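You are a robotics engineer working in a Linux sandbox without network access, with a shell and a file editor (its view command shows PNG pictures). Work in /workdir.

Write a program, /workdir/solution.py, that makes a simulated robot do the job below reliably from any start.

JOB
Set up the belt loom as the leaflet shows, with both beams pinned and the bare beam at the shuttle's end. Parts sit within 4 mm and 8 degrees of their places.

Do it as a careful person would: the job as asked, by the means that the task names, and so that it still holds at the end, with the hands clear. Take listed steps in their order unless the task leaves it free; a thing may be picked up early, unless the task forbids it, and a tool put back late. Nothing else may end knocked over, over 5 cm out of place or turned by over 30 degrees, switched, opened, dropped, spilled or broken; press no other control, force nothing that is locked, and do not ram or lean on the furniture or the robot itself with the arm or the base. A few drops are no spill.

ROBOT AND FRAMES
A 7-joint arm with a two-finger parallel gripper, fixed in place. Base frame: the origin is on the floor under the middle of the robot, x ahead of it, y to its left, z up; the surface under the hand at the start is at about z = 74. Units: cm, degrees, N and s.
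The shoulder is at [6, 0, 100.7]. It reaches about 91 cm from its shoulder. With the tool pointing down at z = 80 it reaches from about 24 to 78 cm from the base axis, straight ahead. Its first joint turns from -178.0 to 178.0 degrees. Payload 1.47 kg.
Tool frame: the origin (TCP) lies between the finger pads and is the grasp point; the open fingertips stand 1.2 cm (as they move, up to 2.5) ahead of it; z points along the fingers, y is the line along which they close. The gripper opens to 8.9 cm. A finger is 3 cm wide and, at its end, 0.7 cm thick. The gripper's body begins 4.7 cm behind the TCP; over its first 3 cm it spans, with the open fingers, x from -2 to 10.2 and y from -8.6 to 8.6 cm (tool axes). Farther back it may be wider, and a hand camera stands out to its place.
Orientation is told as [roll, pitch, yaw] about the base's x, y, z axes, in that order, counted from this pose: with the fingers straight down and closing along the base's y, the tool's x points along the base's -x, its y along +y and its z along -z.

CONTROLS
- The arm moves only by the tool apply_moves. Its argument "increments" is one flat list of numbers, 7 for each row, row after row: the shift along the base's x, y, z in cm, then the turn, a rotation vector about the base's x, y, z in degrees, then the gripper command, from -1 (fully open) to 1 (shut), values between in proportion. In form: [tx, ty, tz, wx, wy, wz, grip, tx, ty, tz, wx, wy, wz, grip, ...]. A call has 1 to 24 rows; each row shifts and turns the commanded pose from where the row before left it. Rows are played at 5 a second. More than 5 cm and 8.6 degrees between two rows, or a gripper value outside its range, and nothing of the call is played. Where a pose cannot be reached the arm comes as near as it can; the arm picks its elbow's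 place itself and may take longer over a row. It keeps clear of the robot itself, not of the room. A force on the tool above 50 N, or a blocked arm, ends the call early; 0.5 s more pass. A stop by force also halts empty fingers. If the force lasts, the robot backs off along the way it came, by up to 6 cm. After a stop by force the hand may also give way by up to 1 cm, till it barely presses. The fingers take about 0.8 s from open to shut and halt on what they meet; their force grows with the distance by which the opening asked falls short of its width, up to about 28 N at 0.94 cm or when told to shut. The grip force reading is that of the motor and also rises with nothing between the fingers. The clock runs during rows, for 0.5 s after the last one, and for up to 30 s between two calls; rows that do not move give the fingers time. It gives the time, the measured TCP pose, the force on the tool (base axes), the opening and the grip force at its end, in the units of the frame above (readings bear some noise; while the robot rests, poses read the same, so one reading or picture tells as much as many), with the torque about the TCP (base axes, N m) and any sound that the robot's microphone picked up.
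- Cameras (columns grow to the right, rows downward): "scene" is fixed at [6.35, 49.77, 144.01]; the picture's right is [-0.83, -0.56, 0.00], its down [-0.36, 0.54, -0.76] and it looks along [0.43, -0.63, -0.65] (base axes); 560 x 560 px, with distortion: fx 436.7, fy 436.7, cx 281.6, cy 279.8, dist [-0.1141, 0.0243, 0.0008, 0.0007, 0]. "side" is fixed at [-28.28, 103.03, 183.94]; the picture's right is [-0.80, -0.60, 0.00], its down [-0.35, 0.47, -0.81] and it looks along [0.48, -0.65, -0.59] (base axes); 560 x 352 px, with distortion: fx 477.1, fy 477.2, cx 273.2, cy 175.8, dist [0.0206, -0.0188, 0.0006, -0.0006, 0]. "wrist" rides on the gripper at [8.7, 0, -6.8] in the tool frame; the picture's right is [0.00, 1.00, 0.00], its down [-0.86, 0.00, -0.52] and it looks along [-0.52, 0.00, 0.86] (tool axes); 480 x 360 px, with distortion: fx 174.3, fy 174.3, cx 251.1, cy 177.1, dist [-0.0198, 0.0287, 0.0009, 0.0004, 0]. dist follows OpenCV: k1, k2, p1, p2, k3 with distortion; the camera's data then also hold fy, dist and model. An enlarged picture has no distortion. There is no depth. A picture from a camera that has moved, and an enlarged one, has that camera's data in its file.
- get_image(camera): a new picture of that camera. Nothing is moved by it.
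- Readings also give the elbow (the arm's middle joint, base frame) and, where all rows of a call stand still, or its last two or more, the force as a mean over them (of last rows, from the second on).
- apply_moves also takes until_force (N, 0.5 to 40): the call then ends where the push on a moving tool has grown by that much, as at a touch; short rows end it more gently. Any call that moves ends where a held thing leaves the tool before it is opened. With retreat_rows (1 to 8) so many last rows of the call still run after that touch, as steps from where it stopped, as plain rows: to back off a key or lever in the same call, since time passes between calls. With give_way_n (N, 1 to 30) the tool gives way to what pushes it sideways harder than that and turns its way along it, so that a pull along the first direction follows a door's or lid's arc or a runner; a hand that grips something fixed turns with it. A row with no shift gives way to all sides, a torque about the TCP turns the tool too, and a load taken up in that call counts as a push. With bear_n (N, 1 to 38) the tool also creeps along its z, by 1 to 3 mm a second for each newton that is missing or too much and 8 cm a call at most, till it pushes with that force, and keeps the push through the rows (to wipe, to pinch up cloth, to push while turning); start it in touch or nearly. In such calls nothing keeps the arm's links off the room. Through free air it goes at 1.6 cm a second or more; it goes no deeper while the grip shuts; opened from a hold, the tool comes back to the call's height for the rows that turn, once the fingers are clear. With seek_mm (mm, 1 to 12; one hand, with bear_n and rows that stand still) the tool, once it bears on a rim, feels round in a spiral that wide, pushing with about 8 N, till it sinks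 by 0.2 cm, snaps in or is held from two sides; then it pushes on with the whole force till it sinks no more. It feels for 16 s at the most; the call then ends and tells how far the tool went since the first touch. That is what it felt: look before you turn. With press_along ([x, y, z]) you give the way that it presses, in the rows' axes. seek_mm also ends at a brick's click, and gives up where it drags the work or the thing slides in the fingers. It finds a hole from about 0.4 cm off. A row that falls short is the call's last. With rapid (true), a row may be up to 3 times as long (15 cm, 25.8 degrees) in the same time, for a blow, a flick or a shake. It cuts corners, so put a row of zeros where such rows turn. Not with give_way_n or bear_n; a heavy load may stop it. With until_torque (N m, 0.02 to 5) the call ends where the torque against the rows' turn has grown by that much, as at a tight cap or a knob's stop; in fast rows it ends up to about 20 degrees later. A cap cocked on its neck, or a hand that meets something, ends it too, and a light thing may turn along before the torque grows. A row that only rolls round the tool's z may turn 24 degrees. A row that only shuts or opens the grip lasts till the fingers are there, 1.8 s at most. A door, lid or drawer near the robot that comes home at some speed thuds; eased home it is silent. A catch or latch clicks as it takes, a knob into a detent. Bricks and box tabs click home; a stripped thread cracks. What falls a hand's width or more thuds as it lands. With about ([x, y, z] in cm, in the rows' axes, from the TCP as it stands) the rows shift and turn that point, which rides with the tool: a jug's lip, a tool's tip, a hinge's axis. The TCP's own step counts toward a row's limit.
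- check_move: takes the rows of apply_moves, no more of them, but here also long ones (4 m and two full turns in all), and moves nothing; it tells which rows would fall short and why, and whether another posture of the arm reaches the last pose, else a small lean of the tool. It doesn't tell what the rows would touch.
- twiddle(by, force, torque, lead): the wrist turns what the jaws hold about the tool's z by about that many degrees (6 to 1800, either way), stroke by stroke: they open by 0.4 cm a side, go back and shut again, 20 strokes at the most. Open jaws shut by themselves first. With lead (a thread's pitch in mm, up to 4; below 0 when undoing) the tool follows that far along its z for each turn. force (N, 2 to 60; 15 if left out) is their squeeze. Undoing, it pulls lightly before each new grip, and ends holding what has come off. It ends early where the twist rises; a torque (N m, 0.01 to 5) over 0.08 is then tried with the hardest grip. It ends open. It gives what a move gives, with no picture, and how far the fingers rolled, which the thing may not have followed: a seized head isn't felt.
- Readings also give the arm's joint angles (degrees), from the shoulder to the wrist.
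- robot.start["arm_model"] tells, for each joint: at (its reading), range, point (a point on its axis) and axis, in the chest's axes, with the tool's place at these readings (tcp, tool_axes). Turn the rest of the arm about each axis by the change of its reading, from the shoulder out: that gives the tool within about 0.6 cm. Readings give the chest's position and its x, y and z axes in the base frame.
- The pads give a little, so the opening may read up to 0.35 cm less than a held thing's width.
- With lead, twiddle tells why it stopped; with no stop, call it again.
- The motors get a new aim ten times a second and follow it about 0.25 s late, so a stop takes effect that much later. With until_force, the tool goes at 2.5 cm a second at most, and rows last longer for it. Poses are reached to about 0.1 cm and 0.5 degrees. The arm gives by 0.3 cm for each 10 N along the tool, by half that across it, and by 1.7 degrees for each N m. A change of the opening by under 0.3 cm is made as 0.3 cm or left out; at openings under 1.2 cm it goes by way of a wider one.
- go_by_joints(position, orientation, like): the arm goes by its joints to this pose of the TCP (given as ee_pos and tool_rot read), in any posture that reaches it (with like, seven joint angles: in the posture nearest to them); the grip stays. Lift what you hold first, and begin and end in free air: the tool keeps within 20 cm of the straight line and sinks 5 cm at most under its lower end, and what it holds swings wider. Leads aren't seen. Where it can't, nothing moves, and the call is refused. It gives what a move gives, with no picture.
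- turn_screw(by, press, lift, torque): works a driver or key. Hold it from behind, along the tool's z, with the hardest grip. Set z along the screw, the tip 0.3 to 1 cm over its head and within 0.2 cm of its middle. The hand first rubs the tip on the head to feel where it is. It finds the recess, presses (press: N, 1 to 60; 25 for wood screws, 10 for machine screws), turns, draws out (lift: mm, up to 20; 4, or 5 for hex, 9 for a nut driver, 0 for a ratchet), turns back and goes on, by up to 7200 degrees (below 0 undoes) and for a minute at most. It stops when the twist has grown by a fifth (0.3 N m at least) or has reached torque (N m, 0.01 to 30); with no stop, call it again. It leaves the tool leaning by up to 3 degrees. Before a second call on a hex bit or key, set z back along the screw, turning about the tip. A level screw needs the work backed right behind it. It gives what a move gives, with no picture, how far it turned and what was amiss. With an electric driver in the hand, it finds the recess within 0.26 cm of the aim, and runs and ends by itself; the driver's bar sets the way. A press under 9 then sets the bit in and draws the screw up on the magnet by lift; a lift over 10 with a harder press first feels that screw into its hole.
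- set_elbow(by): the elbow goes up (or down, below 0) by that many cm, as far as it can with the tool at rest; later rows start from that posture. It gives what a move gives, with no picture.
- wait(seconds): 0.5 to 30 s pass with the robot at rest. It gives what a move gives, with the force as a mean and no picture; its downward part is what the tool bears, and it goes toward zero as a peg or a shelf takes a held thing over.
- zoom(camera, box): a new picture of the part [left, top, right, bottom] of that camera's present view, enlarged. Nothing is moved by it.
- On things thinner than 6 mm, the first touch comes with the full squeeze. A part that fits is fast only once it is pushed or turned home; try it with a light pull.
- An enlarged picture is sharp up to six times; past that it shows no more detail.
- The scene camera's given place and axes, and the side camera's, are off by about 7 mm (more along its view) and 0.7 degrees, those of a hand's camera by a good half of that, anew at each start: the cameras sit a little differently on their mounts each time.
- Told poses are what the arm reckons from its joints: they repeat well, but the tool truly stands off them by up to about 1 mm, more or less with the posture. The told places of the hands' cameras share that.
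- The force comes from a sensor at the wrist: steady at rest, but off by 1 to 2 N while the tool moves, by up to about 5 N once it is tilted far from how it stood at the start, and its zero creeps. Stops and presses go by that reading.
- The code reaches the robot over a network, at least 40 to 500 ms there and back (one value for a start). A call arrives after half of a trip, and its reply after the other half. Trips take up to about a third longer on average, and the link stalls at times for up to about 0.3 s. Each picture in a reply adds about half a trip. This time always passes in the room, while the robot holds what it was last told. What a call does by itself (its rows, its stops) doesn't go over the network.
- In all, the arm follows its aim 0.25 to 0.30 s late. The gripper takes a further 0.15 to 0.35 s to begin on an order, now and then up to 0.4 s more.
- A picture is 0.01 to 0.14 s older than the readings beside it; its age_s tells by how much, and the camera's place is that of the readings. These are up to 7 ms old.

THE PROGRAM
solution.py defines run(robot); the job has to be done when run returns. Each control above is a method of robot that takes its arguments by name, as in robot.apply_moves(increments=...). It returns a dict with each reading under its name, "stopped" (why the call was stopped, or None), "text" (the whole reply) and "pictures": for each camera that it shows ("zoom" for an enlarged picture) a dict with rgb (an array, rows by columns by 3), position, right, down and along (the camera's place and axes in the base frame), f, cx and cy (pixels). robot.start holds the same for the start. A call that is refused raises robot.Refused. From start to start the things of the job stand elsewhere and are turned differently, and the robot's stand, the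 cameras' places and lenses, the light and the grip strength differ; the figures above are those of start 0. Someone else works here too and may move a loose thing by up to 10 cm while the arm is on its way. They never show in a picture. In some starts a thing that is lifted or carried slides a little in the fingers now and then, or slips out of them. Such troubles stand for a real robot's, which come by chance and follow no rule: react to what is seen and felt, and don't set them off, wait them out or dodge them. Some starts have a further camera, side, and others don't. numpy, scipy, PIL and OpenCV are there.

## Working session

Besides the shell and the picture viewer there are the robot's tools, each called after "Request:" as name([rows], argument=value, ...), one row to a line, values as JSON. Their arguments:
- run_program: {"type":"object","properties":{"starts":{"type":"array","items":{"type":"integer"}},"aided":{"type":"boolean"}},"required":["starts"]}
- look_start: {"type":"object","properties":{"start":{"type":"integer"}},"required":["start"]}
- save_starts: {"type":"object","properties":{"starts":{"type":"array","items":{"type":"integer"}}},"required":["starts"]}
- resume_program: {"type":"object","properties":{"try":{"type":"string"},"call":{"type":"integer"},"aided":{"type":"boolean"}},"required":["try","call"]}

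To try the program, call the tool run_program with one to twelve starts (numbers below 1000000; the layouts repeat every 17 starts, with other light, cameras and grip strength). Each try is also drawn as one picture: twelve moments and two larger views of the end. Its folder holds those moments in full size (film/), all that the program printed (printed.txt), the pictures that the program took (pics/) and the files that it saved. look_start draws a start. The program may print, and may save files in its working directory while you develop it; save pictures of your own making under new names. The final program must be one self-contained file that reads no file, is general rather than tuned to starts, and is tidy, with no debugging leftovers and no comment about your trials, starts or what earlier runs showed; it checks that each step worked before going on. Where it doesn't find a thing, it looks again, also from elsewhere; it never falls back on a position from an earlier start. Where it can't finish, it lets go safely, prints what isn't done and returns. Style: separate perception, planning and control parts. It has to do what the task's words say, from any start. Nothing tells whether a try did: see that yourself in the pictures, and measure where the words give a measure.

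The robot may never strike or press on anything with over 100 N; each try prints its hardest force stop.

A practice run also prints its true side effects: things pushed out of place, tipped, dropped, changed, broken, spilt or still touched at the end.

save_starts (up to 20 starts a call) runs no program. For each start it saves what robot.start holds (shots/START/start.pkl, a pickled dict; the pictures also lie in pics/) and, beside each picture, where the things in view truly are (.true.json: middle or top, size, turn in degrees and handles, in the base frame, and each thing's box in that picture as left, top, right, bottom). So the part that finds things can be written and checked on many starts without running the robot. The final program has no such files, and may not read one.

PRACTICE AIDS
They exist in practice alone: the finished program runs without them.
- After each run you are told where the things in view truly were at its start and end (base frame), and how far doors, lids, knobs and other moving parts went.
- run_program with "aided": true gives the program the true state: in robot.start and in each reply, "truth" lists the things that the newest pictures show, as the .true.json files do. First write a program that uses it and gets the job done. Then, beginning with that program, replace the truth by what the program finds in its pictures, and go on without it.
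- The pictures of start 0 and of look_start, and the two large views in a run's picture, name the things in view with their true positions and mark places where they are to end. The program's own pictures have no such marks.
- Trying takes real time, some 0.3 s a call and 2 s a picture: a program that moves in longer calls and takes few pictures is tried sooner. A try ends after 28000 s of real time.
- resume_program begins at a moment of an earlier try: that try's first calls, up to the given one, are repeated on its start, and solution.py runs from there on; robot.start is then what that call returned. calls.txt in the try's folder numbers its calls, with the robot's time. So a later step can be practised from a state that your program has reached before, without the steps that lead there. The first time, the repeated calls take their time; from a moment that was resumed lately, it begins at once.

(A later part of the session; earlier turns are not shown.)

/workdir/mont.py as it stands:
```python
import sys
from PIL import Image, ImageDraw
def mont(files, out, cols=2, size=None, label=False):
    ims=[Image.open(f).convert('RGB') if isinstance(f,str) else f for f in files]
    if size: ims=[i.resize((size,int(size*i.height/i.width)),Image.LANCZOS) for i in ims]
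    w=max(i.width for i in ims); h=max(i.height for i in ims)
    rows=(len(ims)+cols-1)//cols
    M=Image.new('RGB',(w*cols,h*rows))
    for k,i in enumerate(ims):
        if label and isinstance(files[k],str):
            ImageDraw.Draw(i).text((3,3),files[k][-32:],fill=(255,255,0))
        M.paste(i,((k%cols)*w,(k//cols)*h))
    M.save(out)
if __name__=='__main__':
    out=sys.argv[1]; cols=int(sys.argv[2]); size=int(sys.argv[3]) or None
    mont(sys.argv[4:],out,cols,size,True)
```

View /tmp/a.png

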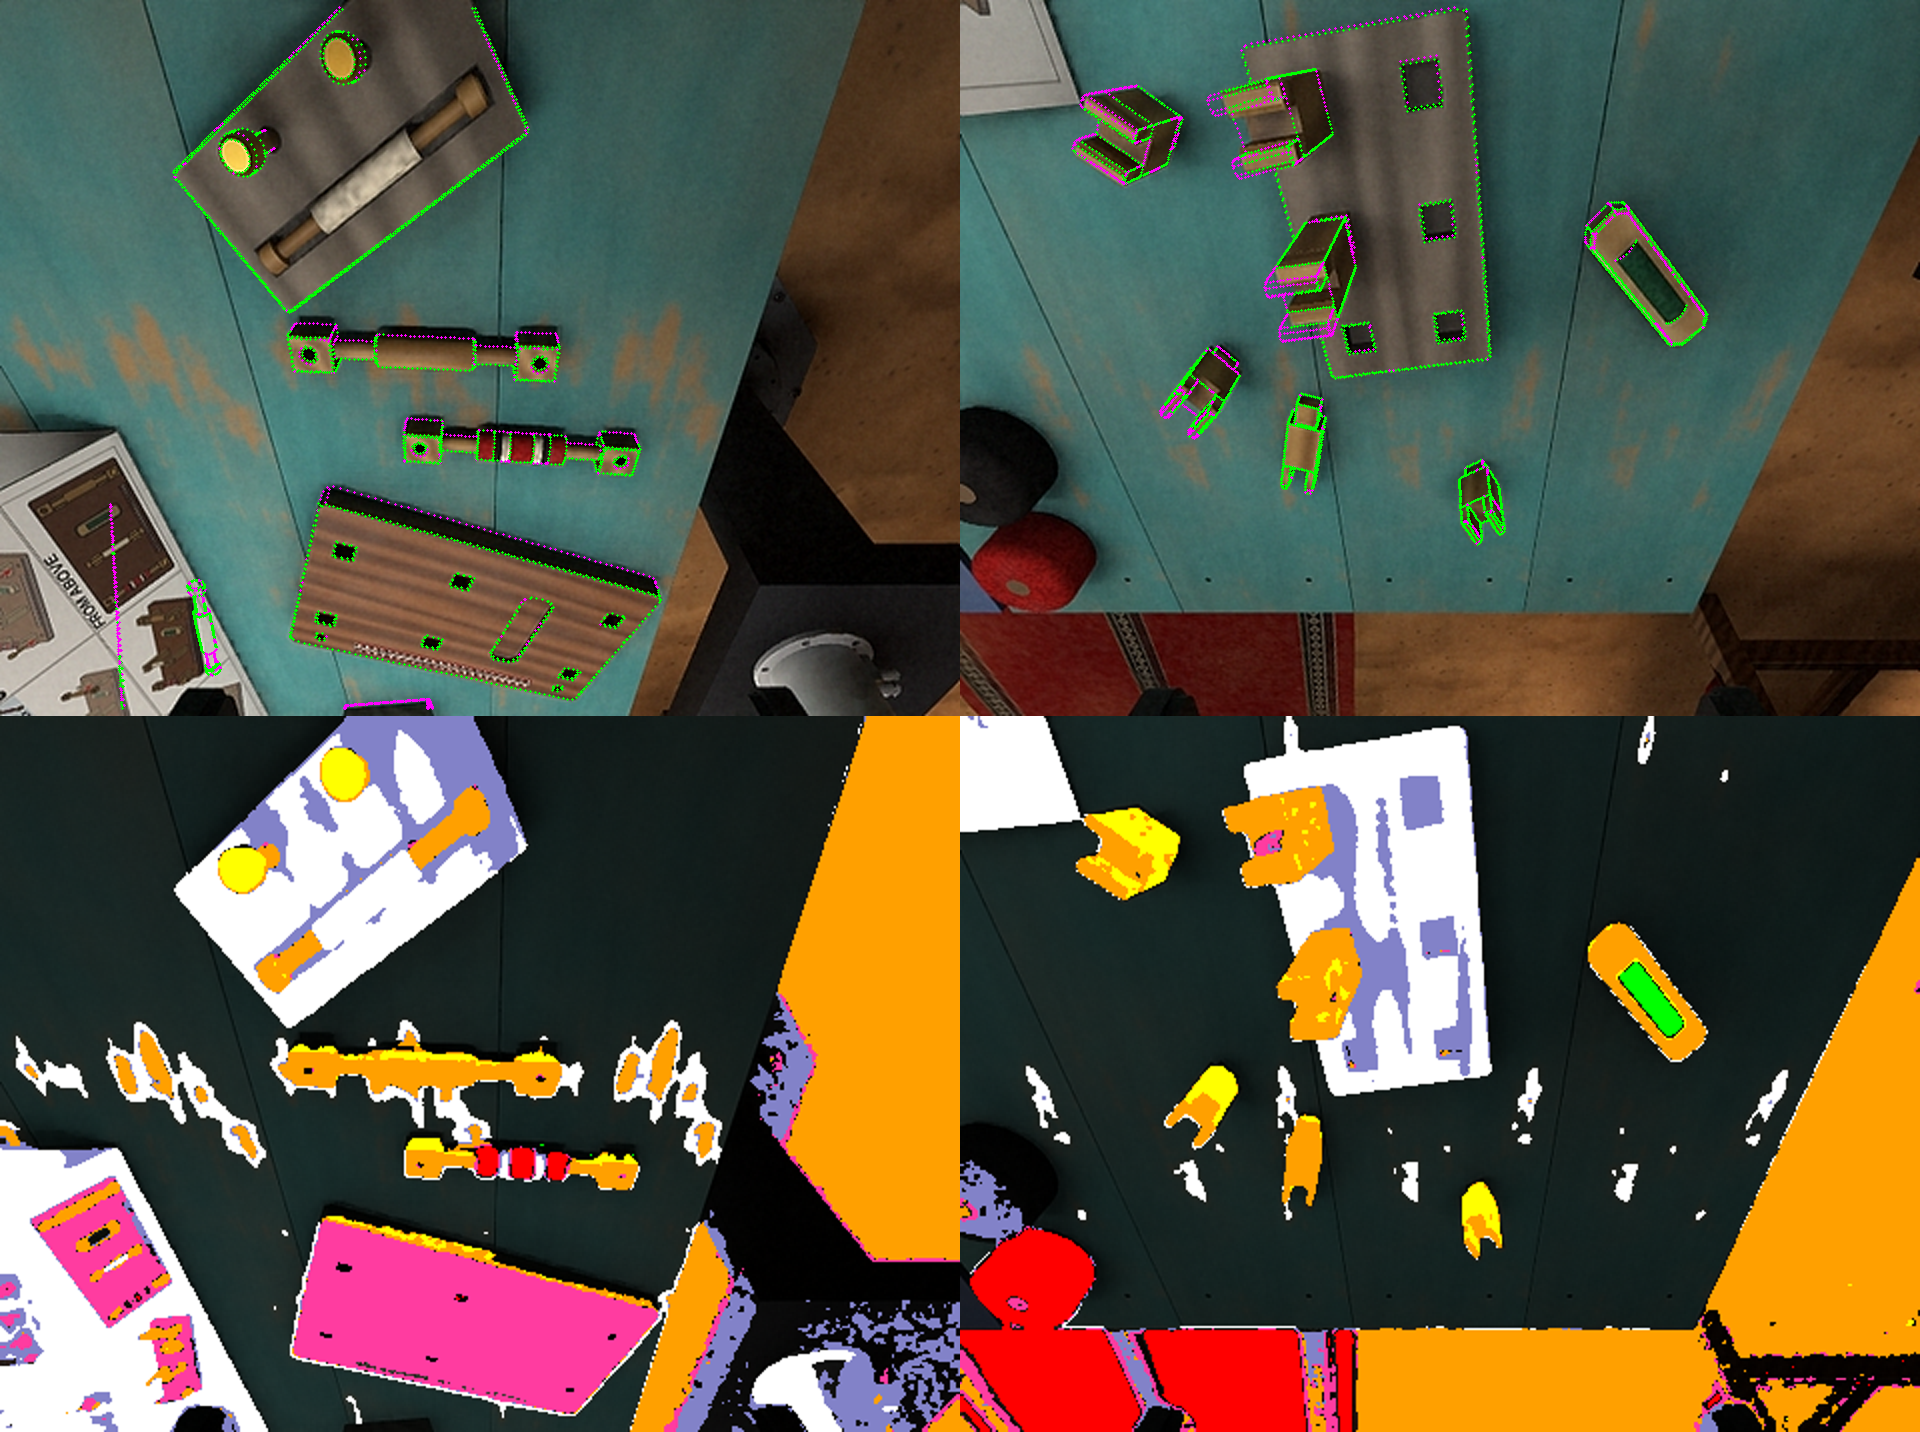

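```bash
cd /workdir && wc -l src/* dev/load.py dev/t1.py && V=guess python3 -m cProfile -o /tmp/p dev/t1.py 26 | cut -c1-150 | awk 'NR<=200' | grep -v -E "red warp|bare beam" && python3 -c "
import pstats; pstats.Stats('/tmp/p').sort_stats('cumtime').print_stats(22)" | tail -26 | cut -c1-140
```

```text
  222 src/00_head.py
  111 src/10_kit.py
  367 src/20_perception.py
   29 dev/load.py
   23 dev/t1.py
  752 total
guess loom base 0.63 [46.00 -10.00 75.30|0.0 0.0 -18.0] [45.74 -10.27 75.21|-0.1 1.6 -20.4] 0.40 0.82
guess loom base 0.61 [45.00 -11.00 75.30|0.0 0.0 162.0] [45.46 -10.81 75.25|0.6 -0.9 159.9] 0.52 0.83
guess loom base 0.48 [44.00 -9.00 75.30|0.0 0.0 12.0] [44.12 -8.93 75.24|-0.3 -0.1 7.6] 0.25 0.74
guess loom base 0.48 [46.00 -12.00 75.30|0.0 0.0 -168.0] [45.46 -12.22 75.30|1.8 0.2 -167.7] 0.23 0.72
guess loom base 0.47 [46.00 -9.00 75.30|0.0 0.0 -48.0] [45.64 -9.14 75.16|-0.4 0.1 -43.8] 0.23 0.73
guess loom base 0.47 [44.00 -13.00 75.30|0.0 0.0 132.0] [43.84 -13.50 75.14|0.5 0.6 135.4] 0.25 0.71
guess loom base 0.40 [37.00 -6.00 75.30|0.0 0.0 -18.0] [36.91 -6.94 75.39|0.0 0.0 -20.4] 0.27 0.68
! 26 cam [-0.23 -0.26 0.75|-0.5 0.3 0.1] base [45.49 -10.56 75.26|0.6 -0.9 159.5] 0.34 2.63
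guess loom base 0.63 [45.00 -10.00 75.30|0.0 0.0 -24.0] [45.46 -10.55 75.28|0.0 0.1 -20.4] 0.60 0.81
guess loom base 0.61 [45.00 -11.00 75.30|0.0 0.0 156.0] [45.47 -10.55 75.28|-0.0 -0.1 159.6] 0.80 0.81
guess loom base 0.52 [47.00 -12.00 75.30|0.0 0.0 -174.0] [46.88 -11.61 75.23|-1.2 -0.3 -178.9] 0.24 0.75
guess loom base 0.49 [44.00 -9.00 75.30|0.0 0.0 6.0] [44.15 -9.21 75.26|0.5 0.0 2.7] 0.25 0.75
guess loom base 0.42 [46.00 -8.00 75.30|0.0 0.0 -54.0] [45.81 -8.04 75.38|0.8 0.3 -51.6] 0.23 0.67
guess loom base 0.42 [44.00 -15.00 75.30|0.0 0.0 126.0] [43.70 -14.86 75.18|-0.9 -0.3 129.0] 0.24 0.65
guess loom base 0.41 [36.00 -6.00 75.30|0.0 0.0 -24.0] [35.23 -6.73 75.29|0.1 -0.0 -20.4] 0.54 0.63
guess leaflet 0.23 [66.00 -11.00 87.25|0.0 0.0 90.0] [65.49 -10.65 87.25|-0.6 2.5 89.2] 0.41 0.49
guess leaflet 0.19 [79.00 -1.00 87.25|0.0 0.0 66.0] [78.86 -1.21 87.24|1.4 0.7 67.5] 0.29 0.77
guess leaflet 0.17 [81.00 -3.00 87.25|0.0 0.0 -78.0] [81.55 -3.23 87.20|0.9 1.6 -74.4] 0.23 0.63
guess leaflet 0.16 [80.00 -14.00 87.25|0.0 0.0 66.0] [79.99 -14.51 87.31|-0.8 0.1 64.5] 0.30 0.73
guess leaflet 0.16 [80.00 10.00 87.25|0.0 0.0 24.0] [79.38 10.16 87.48|0.4 -0.6 22.6] 0.22 0.56
guess leaflet 0.16 [71.00 -2.00 87.25|0.0 0.0 -126.0] [71.36 -2.14 87.22|0.3 0.8 -127.7] 0.12 0.42
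guess leaflet 0.15 [73.00 -6.00 87.25|0.0 0.0 138.0] [73.60 -6.04 87.33|-1.4 -1.1 140.3] 0.16 0.53
guess leaflet 0.14 [81.00 -3.00 87.25|0.0 0.0 -30.0] [81.57 -2.76 87.26|-0.4 -0.0 -30.2] 0.16 0.52
guess post rack 0.47 [55.00 17.00 75.30|0.0 0.0 96.0] [55.15 16.78 75.23|0.3 0.0 97.7] 0.66 0.62
guess post rack 0.43 [51.00 -48.00 75.30|0.0 0.0 -150.0] [51.07 -48.21 75.32|0.9 0.5 -148.0] 0.33 0.51
guess post rack 0.42 [54.00 17.00 75.30|0.0 0.0 126.0] [53.69 17.33 75.31|-0.4 0.1 125.8] 0.22 0.55
guess post rack 0.40 [54.00 17.00 75.30|0.0 0.0 -114.0] [54.06 16.41 75.19|0.0 0.5 -110.6] 0.22 0.57
guess post rack 0.38 [51.00 -48.00 75.30|0.0 0.0 -18.0] [51.57 -47.72 75.20|-0.0 0.4 -19.3] 0.20 0.49
guess post rack 0.37 [57.00 20.00 75.30|0.0 0.0 6.0] [57.73 20.14 75.24|-0.1 0.0 7.7] 0.38 0.43
guess post rack 0.36 [54.00 21.00 75.30|0.0 0.0 36.0] [53.50 20.69 75.19|0.8 0.3 47.7] 0.16 0.44
guess post rack 0.35 [51.00 20.00 75.30|0.0 0.0 156.0] [50.83 19.42 75.27|0.1 -0.2 171.0] 0.22 0.46
guess pin rack 0.55 [51.00 -48.00 75.80|0.0 0.0 -54.0] [51.30 -48.56 75.75|-0.4 -0.1 -58.1] 0.81 0.49
guess pin rack 0.43 [52.00 -49.00 75.80|0.0 0.0 -84.0] [51.66 -49.60 75.76|0.2 -0.0 -78.5] 0.24 0.46
guess pin rack 0.38 [52.00 -50.00 75.80|0.0 0.0 -24.0] [51.68 -49.85 75.74|0.1 0.0 -33.1] 0.28 0.60
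guess pin rack 0.34 [57.00 -45.00 75.80|0.0 0.0 -54.0] [57.66 -44.59 75.75|0.0 -0.0 -58.2] 0.36 0.25
guess pin rack 0.34 [45.00 -50.00 75.80|0.0 0.0 -84.0] [45.44 -50.23 75.83|-0.2 -0.1 -72.9] 0.19 0.41
guess pin rack 0.33 [47.00 -52.00 75.80|0.0 0.0 132.0] [46.73 -51.42 75.79|0.2 0.3 122.2] 0.44 0.48
guess shuttle 0.61 [58.50 14.50 78.76|0.0 0.0 6.0] [58.38 14.77 78.78|0.1 -0.3 10.5] 0.37 0.36
guess shuttle 0.57 [59.00 14.50 79.00|-12.0 90.0 0.0] [59.09 14.94 79.02|-141.6 89.4 -127.8] 0.35 0.77
guess shuttle 0.56 [58.00 14.50 79.00|174.0 90.0 0.0] [58.00 14.98 79.01|79.9 89.8 -97.8] 0.38 0.67
guess shuttle 0.52 [38.50 20.00 75.16|0.0 0.0 -132.0] [38.78 19.83 75.25|0.2 -0.3 -131.9] 0.80 0.49
guess shuttle 0.52 [58.50 15.00 78.74|-180.0 24.0 -174.0] [58.76 15.01 78.72|-179.8 23.7 -169.8] 0.36 0.80
guess shuttle 0.51 [58.50 14.50 78.74|180.0 24.0 6.0] [58.43 14.39 78.78|179.8 23.7 9.3] 0.39 0.80
guess shuttle 0.48 [63.00 32.50 75.16|0.0 0.0 -12.0] [63.06 33.06 75.22|0.0 -0.4 -15.6] 0.43 0.29
guess shuttle 0.47 [62.50 32.00 75.40|-168.0 90.0 0.0] [62.86 32.80 75.22|176.8 89.8 -18.3] 0.40 0.53
guess heddle rod 0.49 [73.50 -7.00 74.72|0.0 0.0 -12.0] [73.69 -6.90 74.80|-0.4 -0.0 -11.8] 0.45 0.47
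guess heddle rod 0.45 [51.00 13.50 77.92|0.0 0.0 -174.0] [50.84 13.49 77.86|-0.3 0.0 -173.7] 0.39 0.43
guess heddle rod 0.44 [54.50 21.50 77.92|0.0 0.0 42.0] [54.67 21.01 77.90|-0.1 -0.0 51.5] 0.28 0.57
guess heddle rod 0.44 [72.50 -13.00 74.72|0.0 0.0 0.0] [72.39 -12.96 74.72|-0.4 0.0 1.5] 0.58 0.36
guess heddle rod 0.44 [87.00 7.00 74.72|0.0 0.0 150.0] [87.05 6.72 74.78|0.0 -0.0 154.0] 0.28 0.52
guess heddle rod 0.44 [55.50 12.00 77.92|0.0 0.0 -18.0] [55.69 12.59 77.93|-0.2 0.0 -19.8] 0.30 0.67
guess heddle rod 0.43 [72.50 -18.50 74.72|0.0 0.0 0.0] [72.56 -18.76 74.71|-0.4 0.0 1.6] 0.63 0.29
guess heddle rod 0.42 [54.00 14.00 77.92|0.0 0.0 132.0] [54.33 14.50 77.96|-0.1 -0.0 142.3] 0.32 0.58
guess tall post 0.70 [58.00 17.50 81.80|0.0 0.0 78.0] [58.09 17.18 81.85|0.1 1.6 95.7] 0.55 0.90
guess tall post 0.70 [58.00 17.50 81.80|0.0 0.0 12.0] [58.05 17.33 81.75|0.8 -1.1 2.4] 0.46 0.81
guess tall post 0.69 [58.00 17.50 82.40|0.0 0.0 -72.0] [58.11 17.19 82.67|-0.2 -0.3 -82.8] 0.58 0.90
guess tall post 0.68 [58.00 17.50 81.80|0.0 0.0 42.0] [58.09 17.06 81.92|0.8 -0.0 17.6] 0.46 0.82
guess tall post 0.66 [58.00 17.50 81.80|0.0 0.0 -42.0] [57.91 17.88 81.74|0.1 -0.6 -47.4] 0.36 0.73
guess tall post 0.65 [59.00 11.50 82.40|0.0 0.0 -162.0] [58.79 11.31 82.26|-0.2 0.8 -163.4] 0.48 0.73
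guess tall post 0.65 [59.00 11.50 82.40|0.0 0.0 -90.0] [58.71 11.22 82.26|1.0 0.3 -75.2] 0.51 0.75
guess tall post 0.62 [58.50 15.00 78.84|-96.0 90.0 0.0] [58.43 14.17 78.75|148.9 89.4 -115.2] 0.39 0.72
guess tall post 0.65 [59.00 11.50 82.40|0.0 0.0 -162.0] [58.79 11.31 82.23|-0.1 0.8 -162.9] 0.48 0.71
guess tall post 0.65 [59.00 11.50 82.40|0.0 0.0 -90.0] [58.71 11.24 82.18|0.9 0.6 -75.8] 0.52 0.74
guess tall post 0.61 [59.00 11.50 82.40|0.0 0.0 -60.0] [58.82 11.23 82.18|-0.5 0.9 -77.8] 0.53 0.78
guess tall post 0.61 [59.00 11.50 82.40|0.0 0.0 168.0] [58.74 11.13 82.37|0.2 1.3 -172.0] 0.47 0.70
guess tall post 0.59 [59.00 11.00 83.40|0.0 0.0 60.0] [59.15 10.95 83.30|-0.6 0.1 83.1] 0.39 0.71
guess tall post 0.57 [62.50 31.50 75.24|108.0 90.0 0.0] [62.72 32.02 75.24|14.4 89.6 -92.3] 0.33 0.53
guess tall post 0.57 [62.50 31.50 75.24|-78.0 90.0 0.0] [62.77 32.12 75.12|123.4 89.8 -162.0] 0.37 0.55
guess tall post 0.57 [48.50 35.50 79.80|0.0 0.0 -144.0] [48.81 35.13 79.78|-1.0 -0.4 -152.9] 0.39 0.49
guess short post 0.78 [48.50 35.50 77.80|0.0 0.0 -156.0] [48.76 35.14 77.80|-0.4 0.1 -150.4] 0.77 0.61
guess short post 0.76 [62.50 32.00 75.10|90.0 0.0 162.0] [62.63 32.00 75.09|90.0 0.1 164.2] 0.84 0.66
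guess short post 0.75 [62.50 32.00 75.24|-72.0 90.0 0.0] [62.70 31.98 75.07|97.3 89.4 171.0] 0.70 0.75
guess short post 0.75 [48.50 35.00 77.80|0.0 0.0 -114.0] [48.69 35.44 77.82|0.1 0.0 -113.8] 0.44 0.60
guess short post 0.74 [62.50 31.00 75.24|102.0 90.0 0.0] [62.34 31.55 75.34|-6.3 89.7 -111.8] 0.50 0.69
guess short post 0.71 [48.50 35.00 77.80|0.0 0.0 174.0] [48.51 35.36 77.72|-0.0 -0.1 -167.6] 0.56 0.60
guess short post 0.71 [49.00 35.50 78.80|0.0 0.0 -84.0] [48.62 35.12 78.71|-0.4 0.4 -67.2] 0.46 0.68
guess short post 0.69 [62.50 31.00 75.10|90.0 0.0 -12.0] [62.46 31.43 75.12|89.9 -0.1 -14.9] 0.54 0.65
guess short post 0.78 [48.50 35.50 77.80|0.0 0.0 -156.0] [48.76 35.14 77.80|-0.4 0.1 -150.4] 0.77 0.61
guess short post 0.75 [48.50 35.00 77.80|0.0 0.0 -114.0] [48.69 35.44 77.82|0.1 0.0 -113.8] 0.44 0.60
guess short post 0.71 [48.50 35.00 77.80|0.0 0.0 174.0] [48.51 35.36 77.72|-0.0 -0.1 -167.6] 0.56 0.60
guess short post 0.71 [49.00 35.50 78.80|0.0 0.0 -84.0] [48.62 35.12 78.71|-0.4 0.4 -67.2] 0.46 0.68
guess short post 0.68 [48.50 35.00 77.80|0.0 0.0 126.0] [48.79 35.22 77.83|-0.4 -0.5 123.0] 0.55 0.63
guess short post 0.67 [67.50 25.50 78.80|0.0 0.0 -66.0] [67.46 25.57 78.54|-0.3 0.2 -48.2] 0.51 0.51
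guess short post 0.67 [67.50 12.50 78.80|0.0 0.0 -132.0] [67.39 12.25 78.51|-0.4 -0.3 -124.3] 0.54 0.61
guess short post 0.66 [67.50 25.50 78.80|0.0 0.0 156.0] [67.47 25.58 78.47|0.2 -0.0 132.2] 0.55 0.52
guess short post 0.67 [67.50 25.50 78.80|0.0 0.0 -66.0] [67.46 25.57 78.54|-0.3 0.2 -48.2] 0.51 0.51
guess short post 0.67 [67.50 12.50 78.80|0.0 0.0 -132.0] [67.39 12.25 78.51|-0.4 -0.3 -124.3] 0.54 0.61
guess short post 0.66 [67.50 25.50 78.80|0.0 0.0 156.0] [67.47 25.58 78.47|0.2 -0.0 132.2] 0.55 0.52
guess short post 0.64 [67.50 12.00 77.80|0.0 0.0 108.0] [67.35 12.22 77.83|0.3 -0.5 134.0] 0.46 0.60
guess short post 0.64 [67.50 12.00 77.80|0.0 0.0 78.0] [67.37 12.26 77.71|0.4 -0.0 56.1] 0.72 0.52
guess short post 0.63 [67.50 25.50 78.80|0.0 0.0 66.0] [67.57 25.26 78.79|-0.5 0.6 44.4] 0.39 0.52
guess short post 0.62 [67.50 12.50 78.80|0.0 0.0 18.0] [66.96 12.63 78.69|0.0 0.2 -0.1] 0.35 0.51
guess short post 0.61 [67.50 25.50 77.80|0.0 0.0 -174.0] [67.49 25.52 77.84|-0.0 0.3 -147.3] 0.48 0.49
guess short post 0.67 [67.50 25.50 78.80|0.0 0.0 -66.0] [67.46 25.57 78.54|-0.3 0.2 -48.2] 0.51 0.51
guess short post 0.66 [67.50 25.50 78.80|0.0 0.0 156.0] [67.47 25.58 78.47|0.2 -0.0 132.2] 0.55 0.52
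guess short post 0.63 [67.50 25.50 78.80|0.0 0.0 66.0] [67.57 25.26 78.79|-0.5 0.6 44.4] 0.39 0.52
guess short post 0.61 [67.50 25.50 77.80|0.0 0.0 -174.0] [67.49 25.52 77.84|-0.0 0.3 -147.3] 0.48 0.49
guess short post 0.61 [17.00 29.50 75.24|-108.0 90.0 0.0] [16.68 29.79 75.26|-47.3 89.9 66.0] 0.17 0.83
guess short post 0.60 [18.00 29.50 75.24|144.0 90.0 0.0] [18.05 29.34 75.24|147.0 90.0 5.6] 0.23 0.88
guess short post 0.60 [67.50 25.50 78.80|0.0 0.0 36.0] [67.42 25.34 78.58|-0.0 0.6 41.1] 0.43 0.54
guess short post 0.58 [25.00 20.50 77.80|0.0 0.0 18.0] [24.48 20.70 77.78|-0.1 -0.0 28.6] 0.20 0.80
guess pin 0.59 [50.00 -52.50 78.90|0.0 0.0 -144.0] [50.07 -52.32 78.83|0.2 0.1 -143.2] 0.81 0.59
guess pin 0.54 [55.00 -49.00 78.90|0.0 0.0 36.0] [55.13 -49.13 78.83|0.2 -0.1 36.2] 0.75 0.52
guess pin 0.36 [50.00 -52.50 81.90|0.0 0.0 -162.0] [49.92 -52.50 81.85|0.3 0.6 -162.1] 0.30 0.47
guess pin 0.54 [55.00 -49.00 78.90|0.0 0.0 36.0] [55.13 -49.13 78.83|0.2 -0.1 36.2] 0.75 0.52
guess pin 0.33 [55.00 -49.00 81.90|0.0 0.0 126.0] [55.05 -49.03 81.81|-0.1 0.2 125.7] 0.26 0.44
loom  0.64 leafl 0.22 ERR 8.64 155.5 t0 post  0.41 pin r 0.40 red w 0.52 bare  0.57 shutt 0.39 heddl 0.21 ERR 46.78 46.2 t0 tall  0.52 ERR 1.87 0.9 t0

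   ncalls  tottime  percall  cumtime  percall filename:lineno(function)
    413/1    0.005    0.000   84.964   84.964 {built-in method builtins.exec}
        1    0.009    0.009   84.964   84.964 dev/t1.py:1(<module>)
       17    0.019    0.001   83.336    4.902 /workdir/src/20_perception.py:349(find)
       17    0.770    0.045   60.995    3.588 /workdir/src/20_perception.py:322(guesses)
     4200   28.080    0.007   56.807    0.014 /workdir/src/20_perception.py:318(match)
    13412   11.827    0.001   28.909    0.002 /workdir/src/20_perception.py:306(cells)
     6327    0.418    0.000   17.493    0.003 /workdir/src/20_perception.py:130(__init__)
      471    0.006    0.000   11.801    0.025 /workdir/src/20_perception.py:199(traces)
     4710    0.018    0.000   11.795    0.003 /workdir/src/20_perception.py:200(<genexpr>)
    14715    0.023    0.000   10.222    0.001 {method 'clip' of 'numpy.ndarray' objects}
      117    0.124    0.001    9.462    0.081 /workdir/src/20_perception.py:221(refine)
     8415    0.457    0.000    7.055    0.001 /workdir/src/20_perception.py:106(showing)
    13174    0.369    0.000    6.048    0.000 /workdir/src/00_head.py:203(hides)
      232    0.034    0.000    5.971    0.026 /workdir/src/20_perception.py:242(edge_support)
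    57816    0.393    0.000    5.783    0.000 /workdir/src/20_perception.py:27(hides)
    33733    2.162    0.000    5.666    0.000 /workdir/src/00_head.py:118(hides)
     6327    0.469    0.000    5.557    0.001 /workdir/src/00_head.py:212(edges_seen_from)
     3917    1.443    0.000    4.955    0.001 /workdir/src/20_perception.py:153(measure)
```

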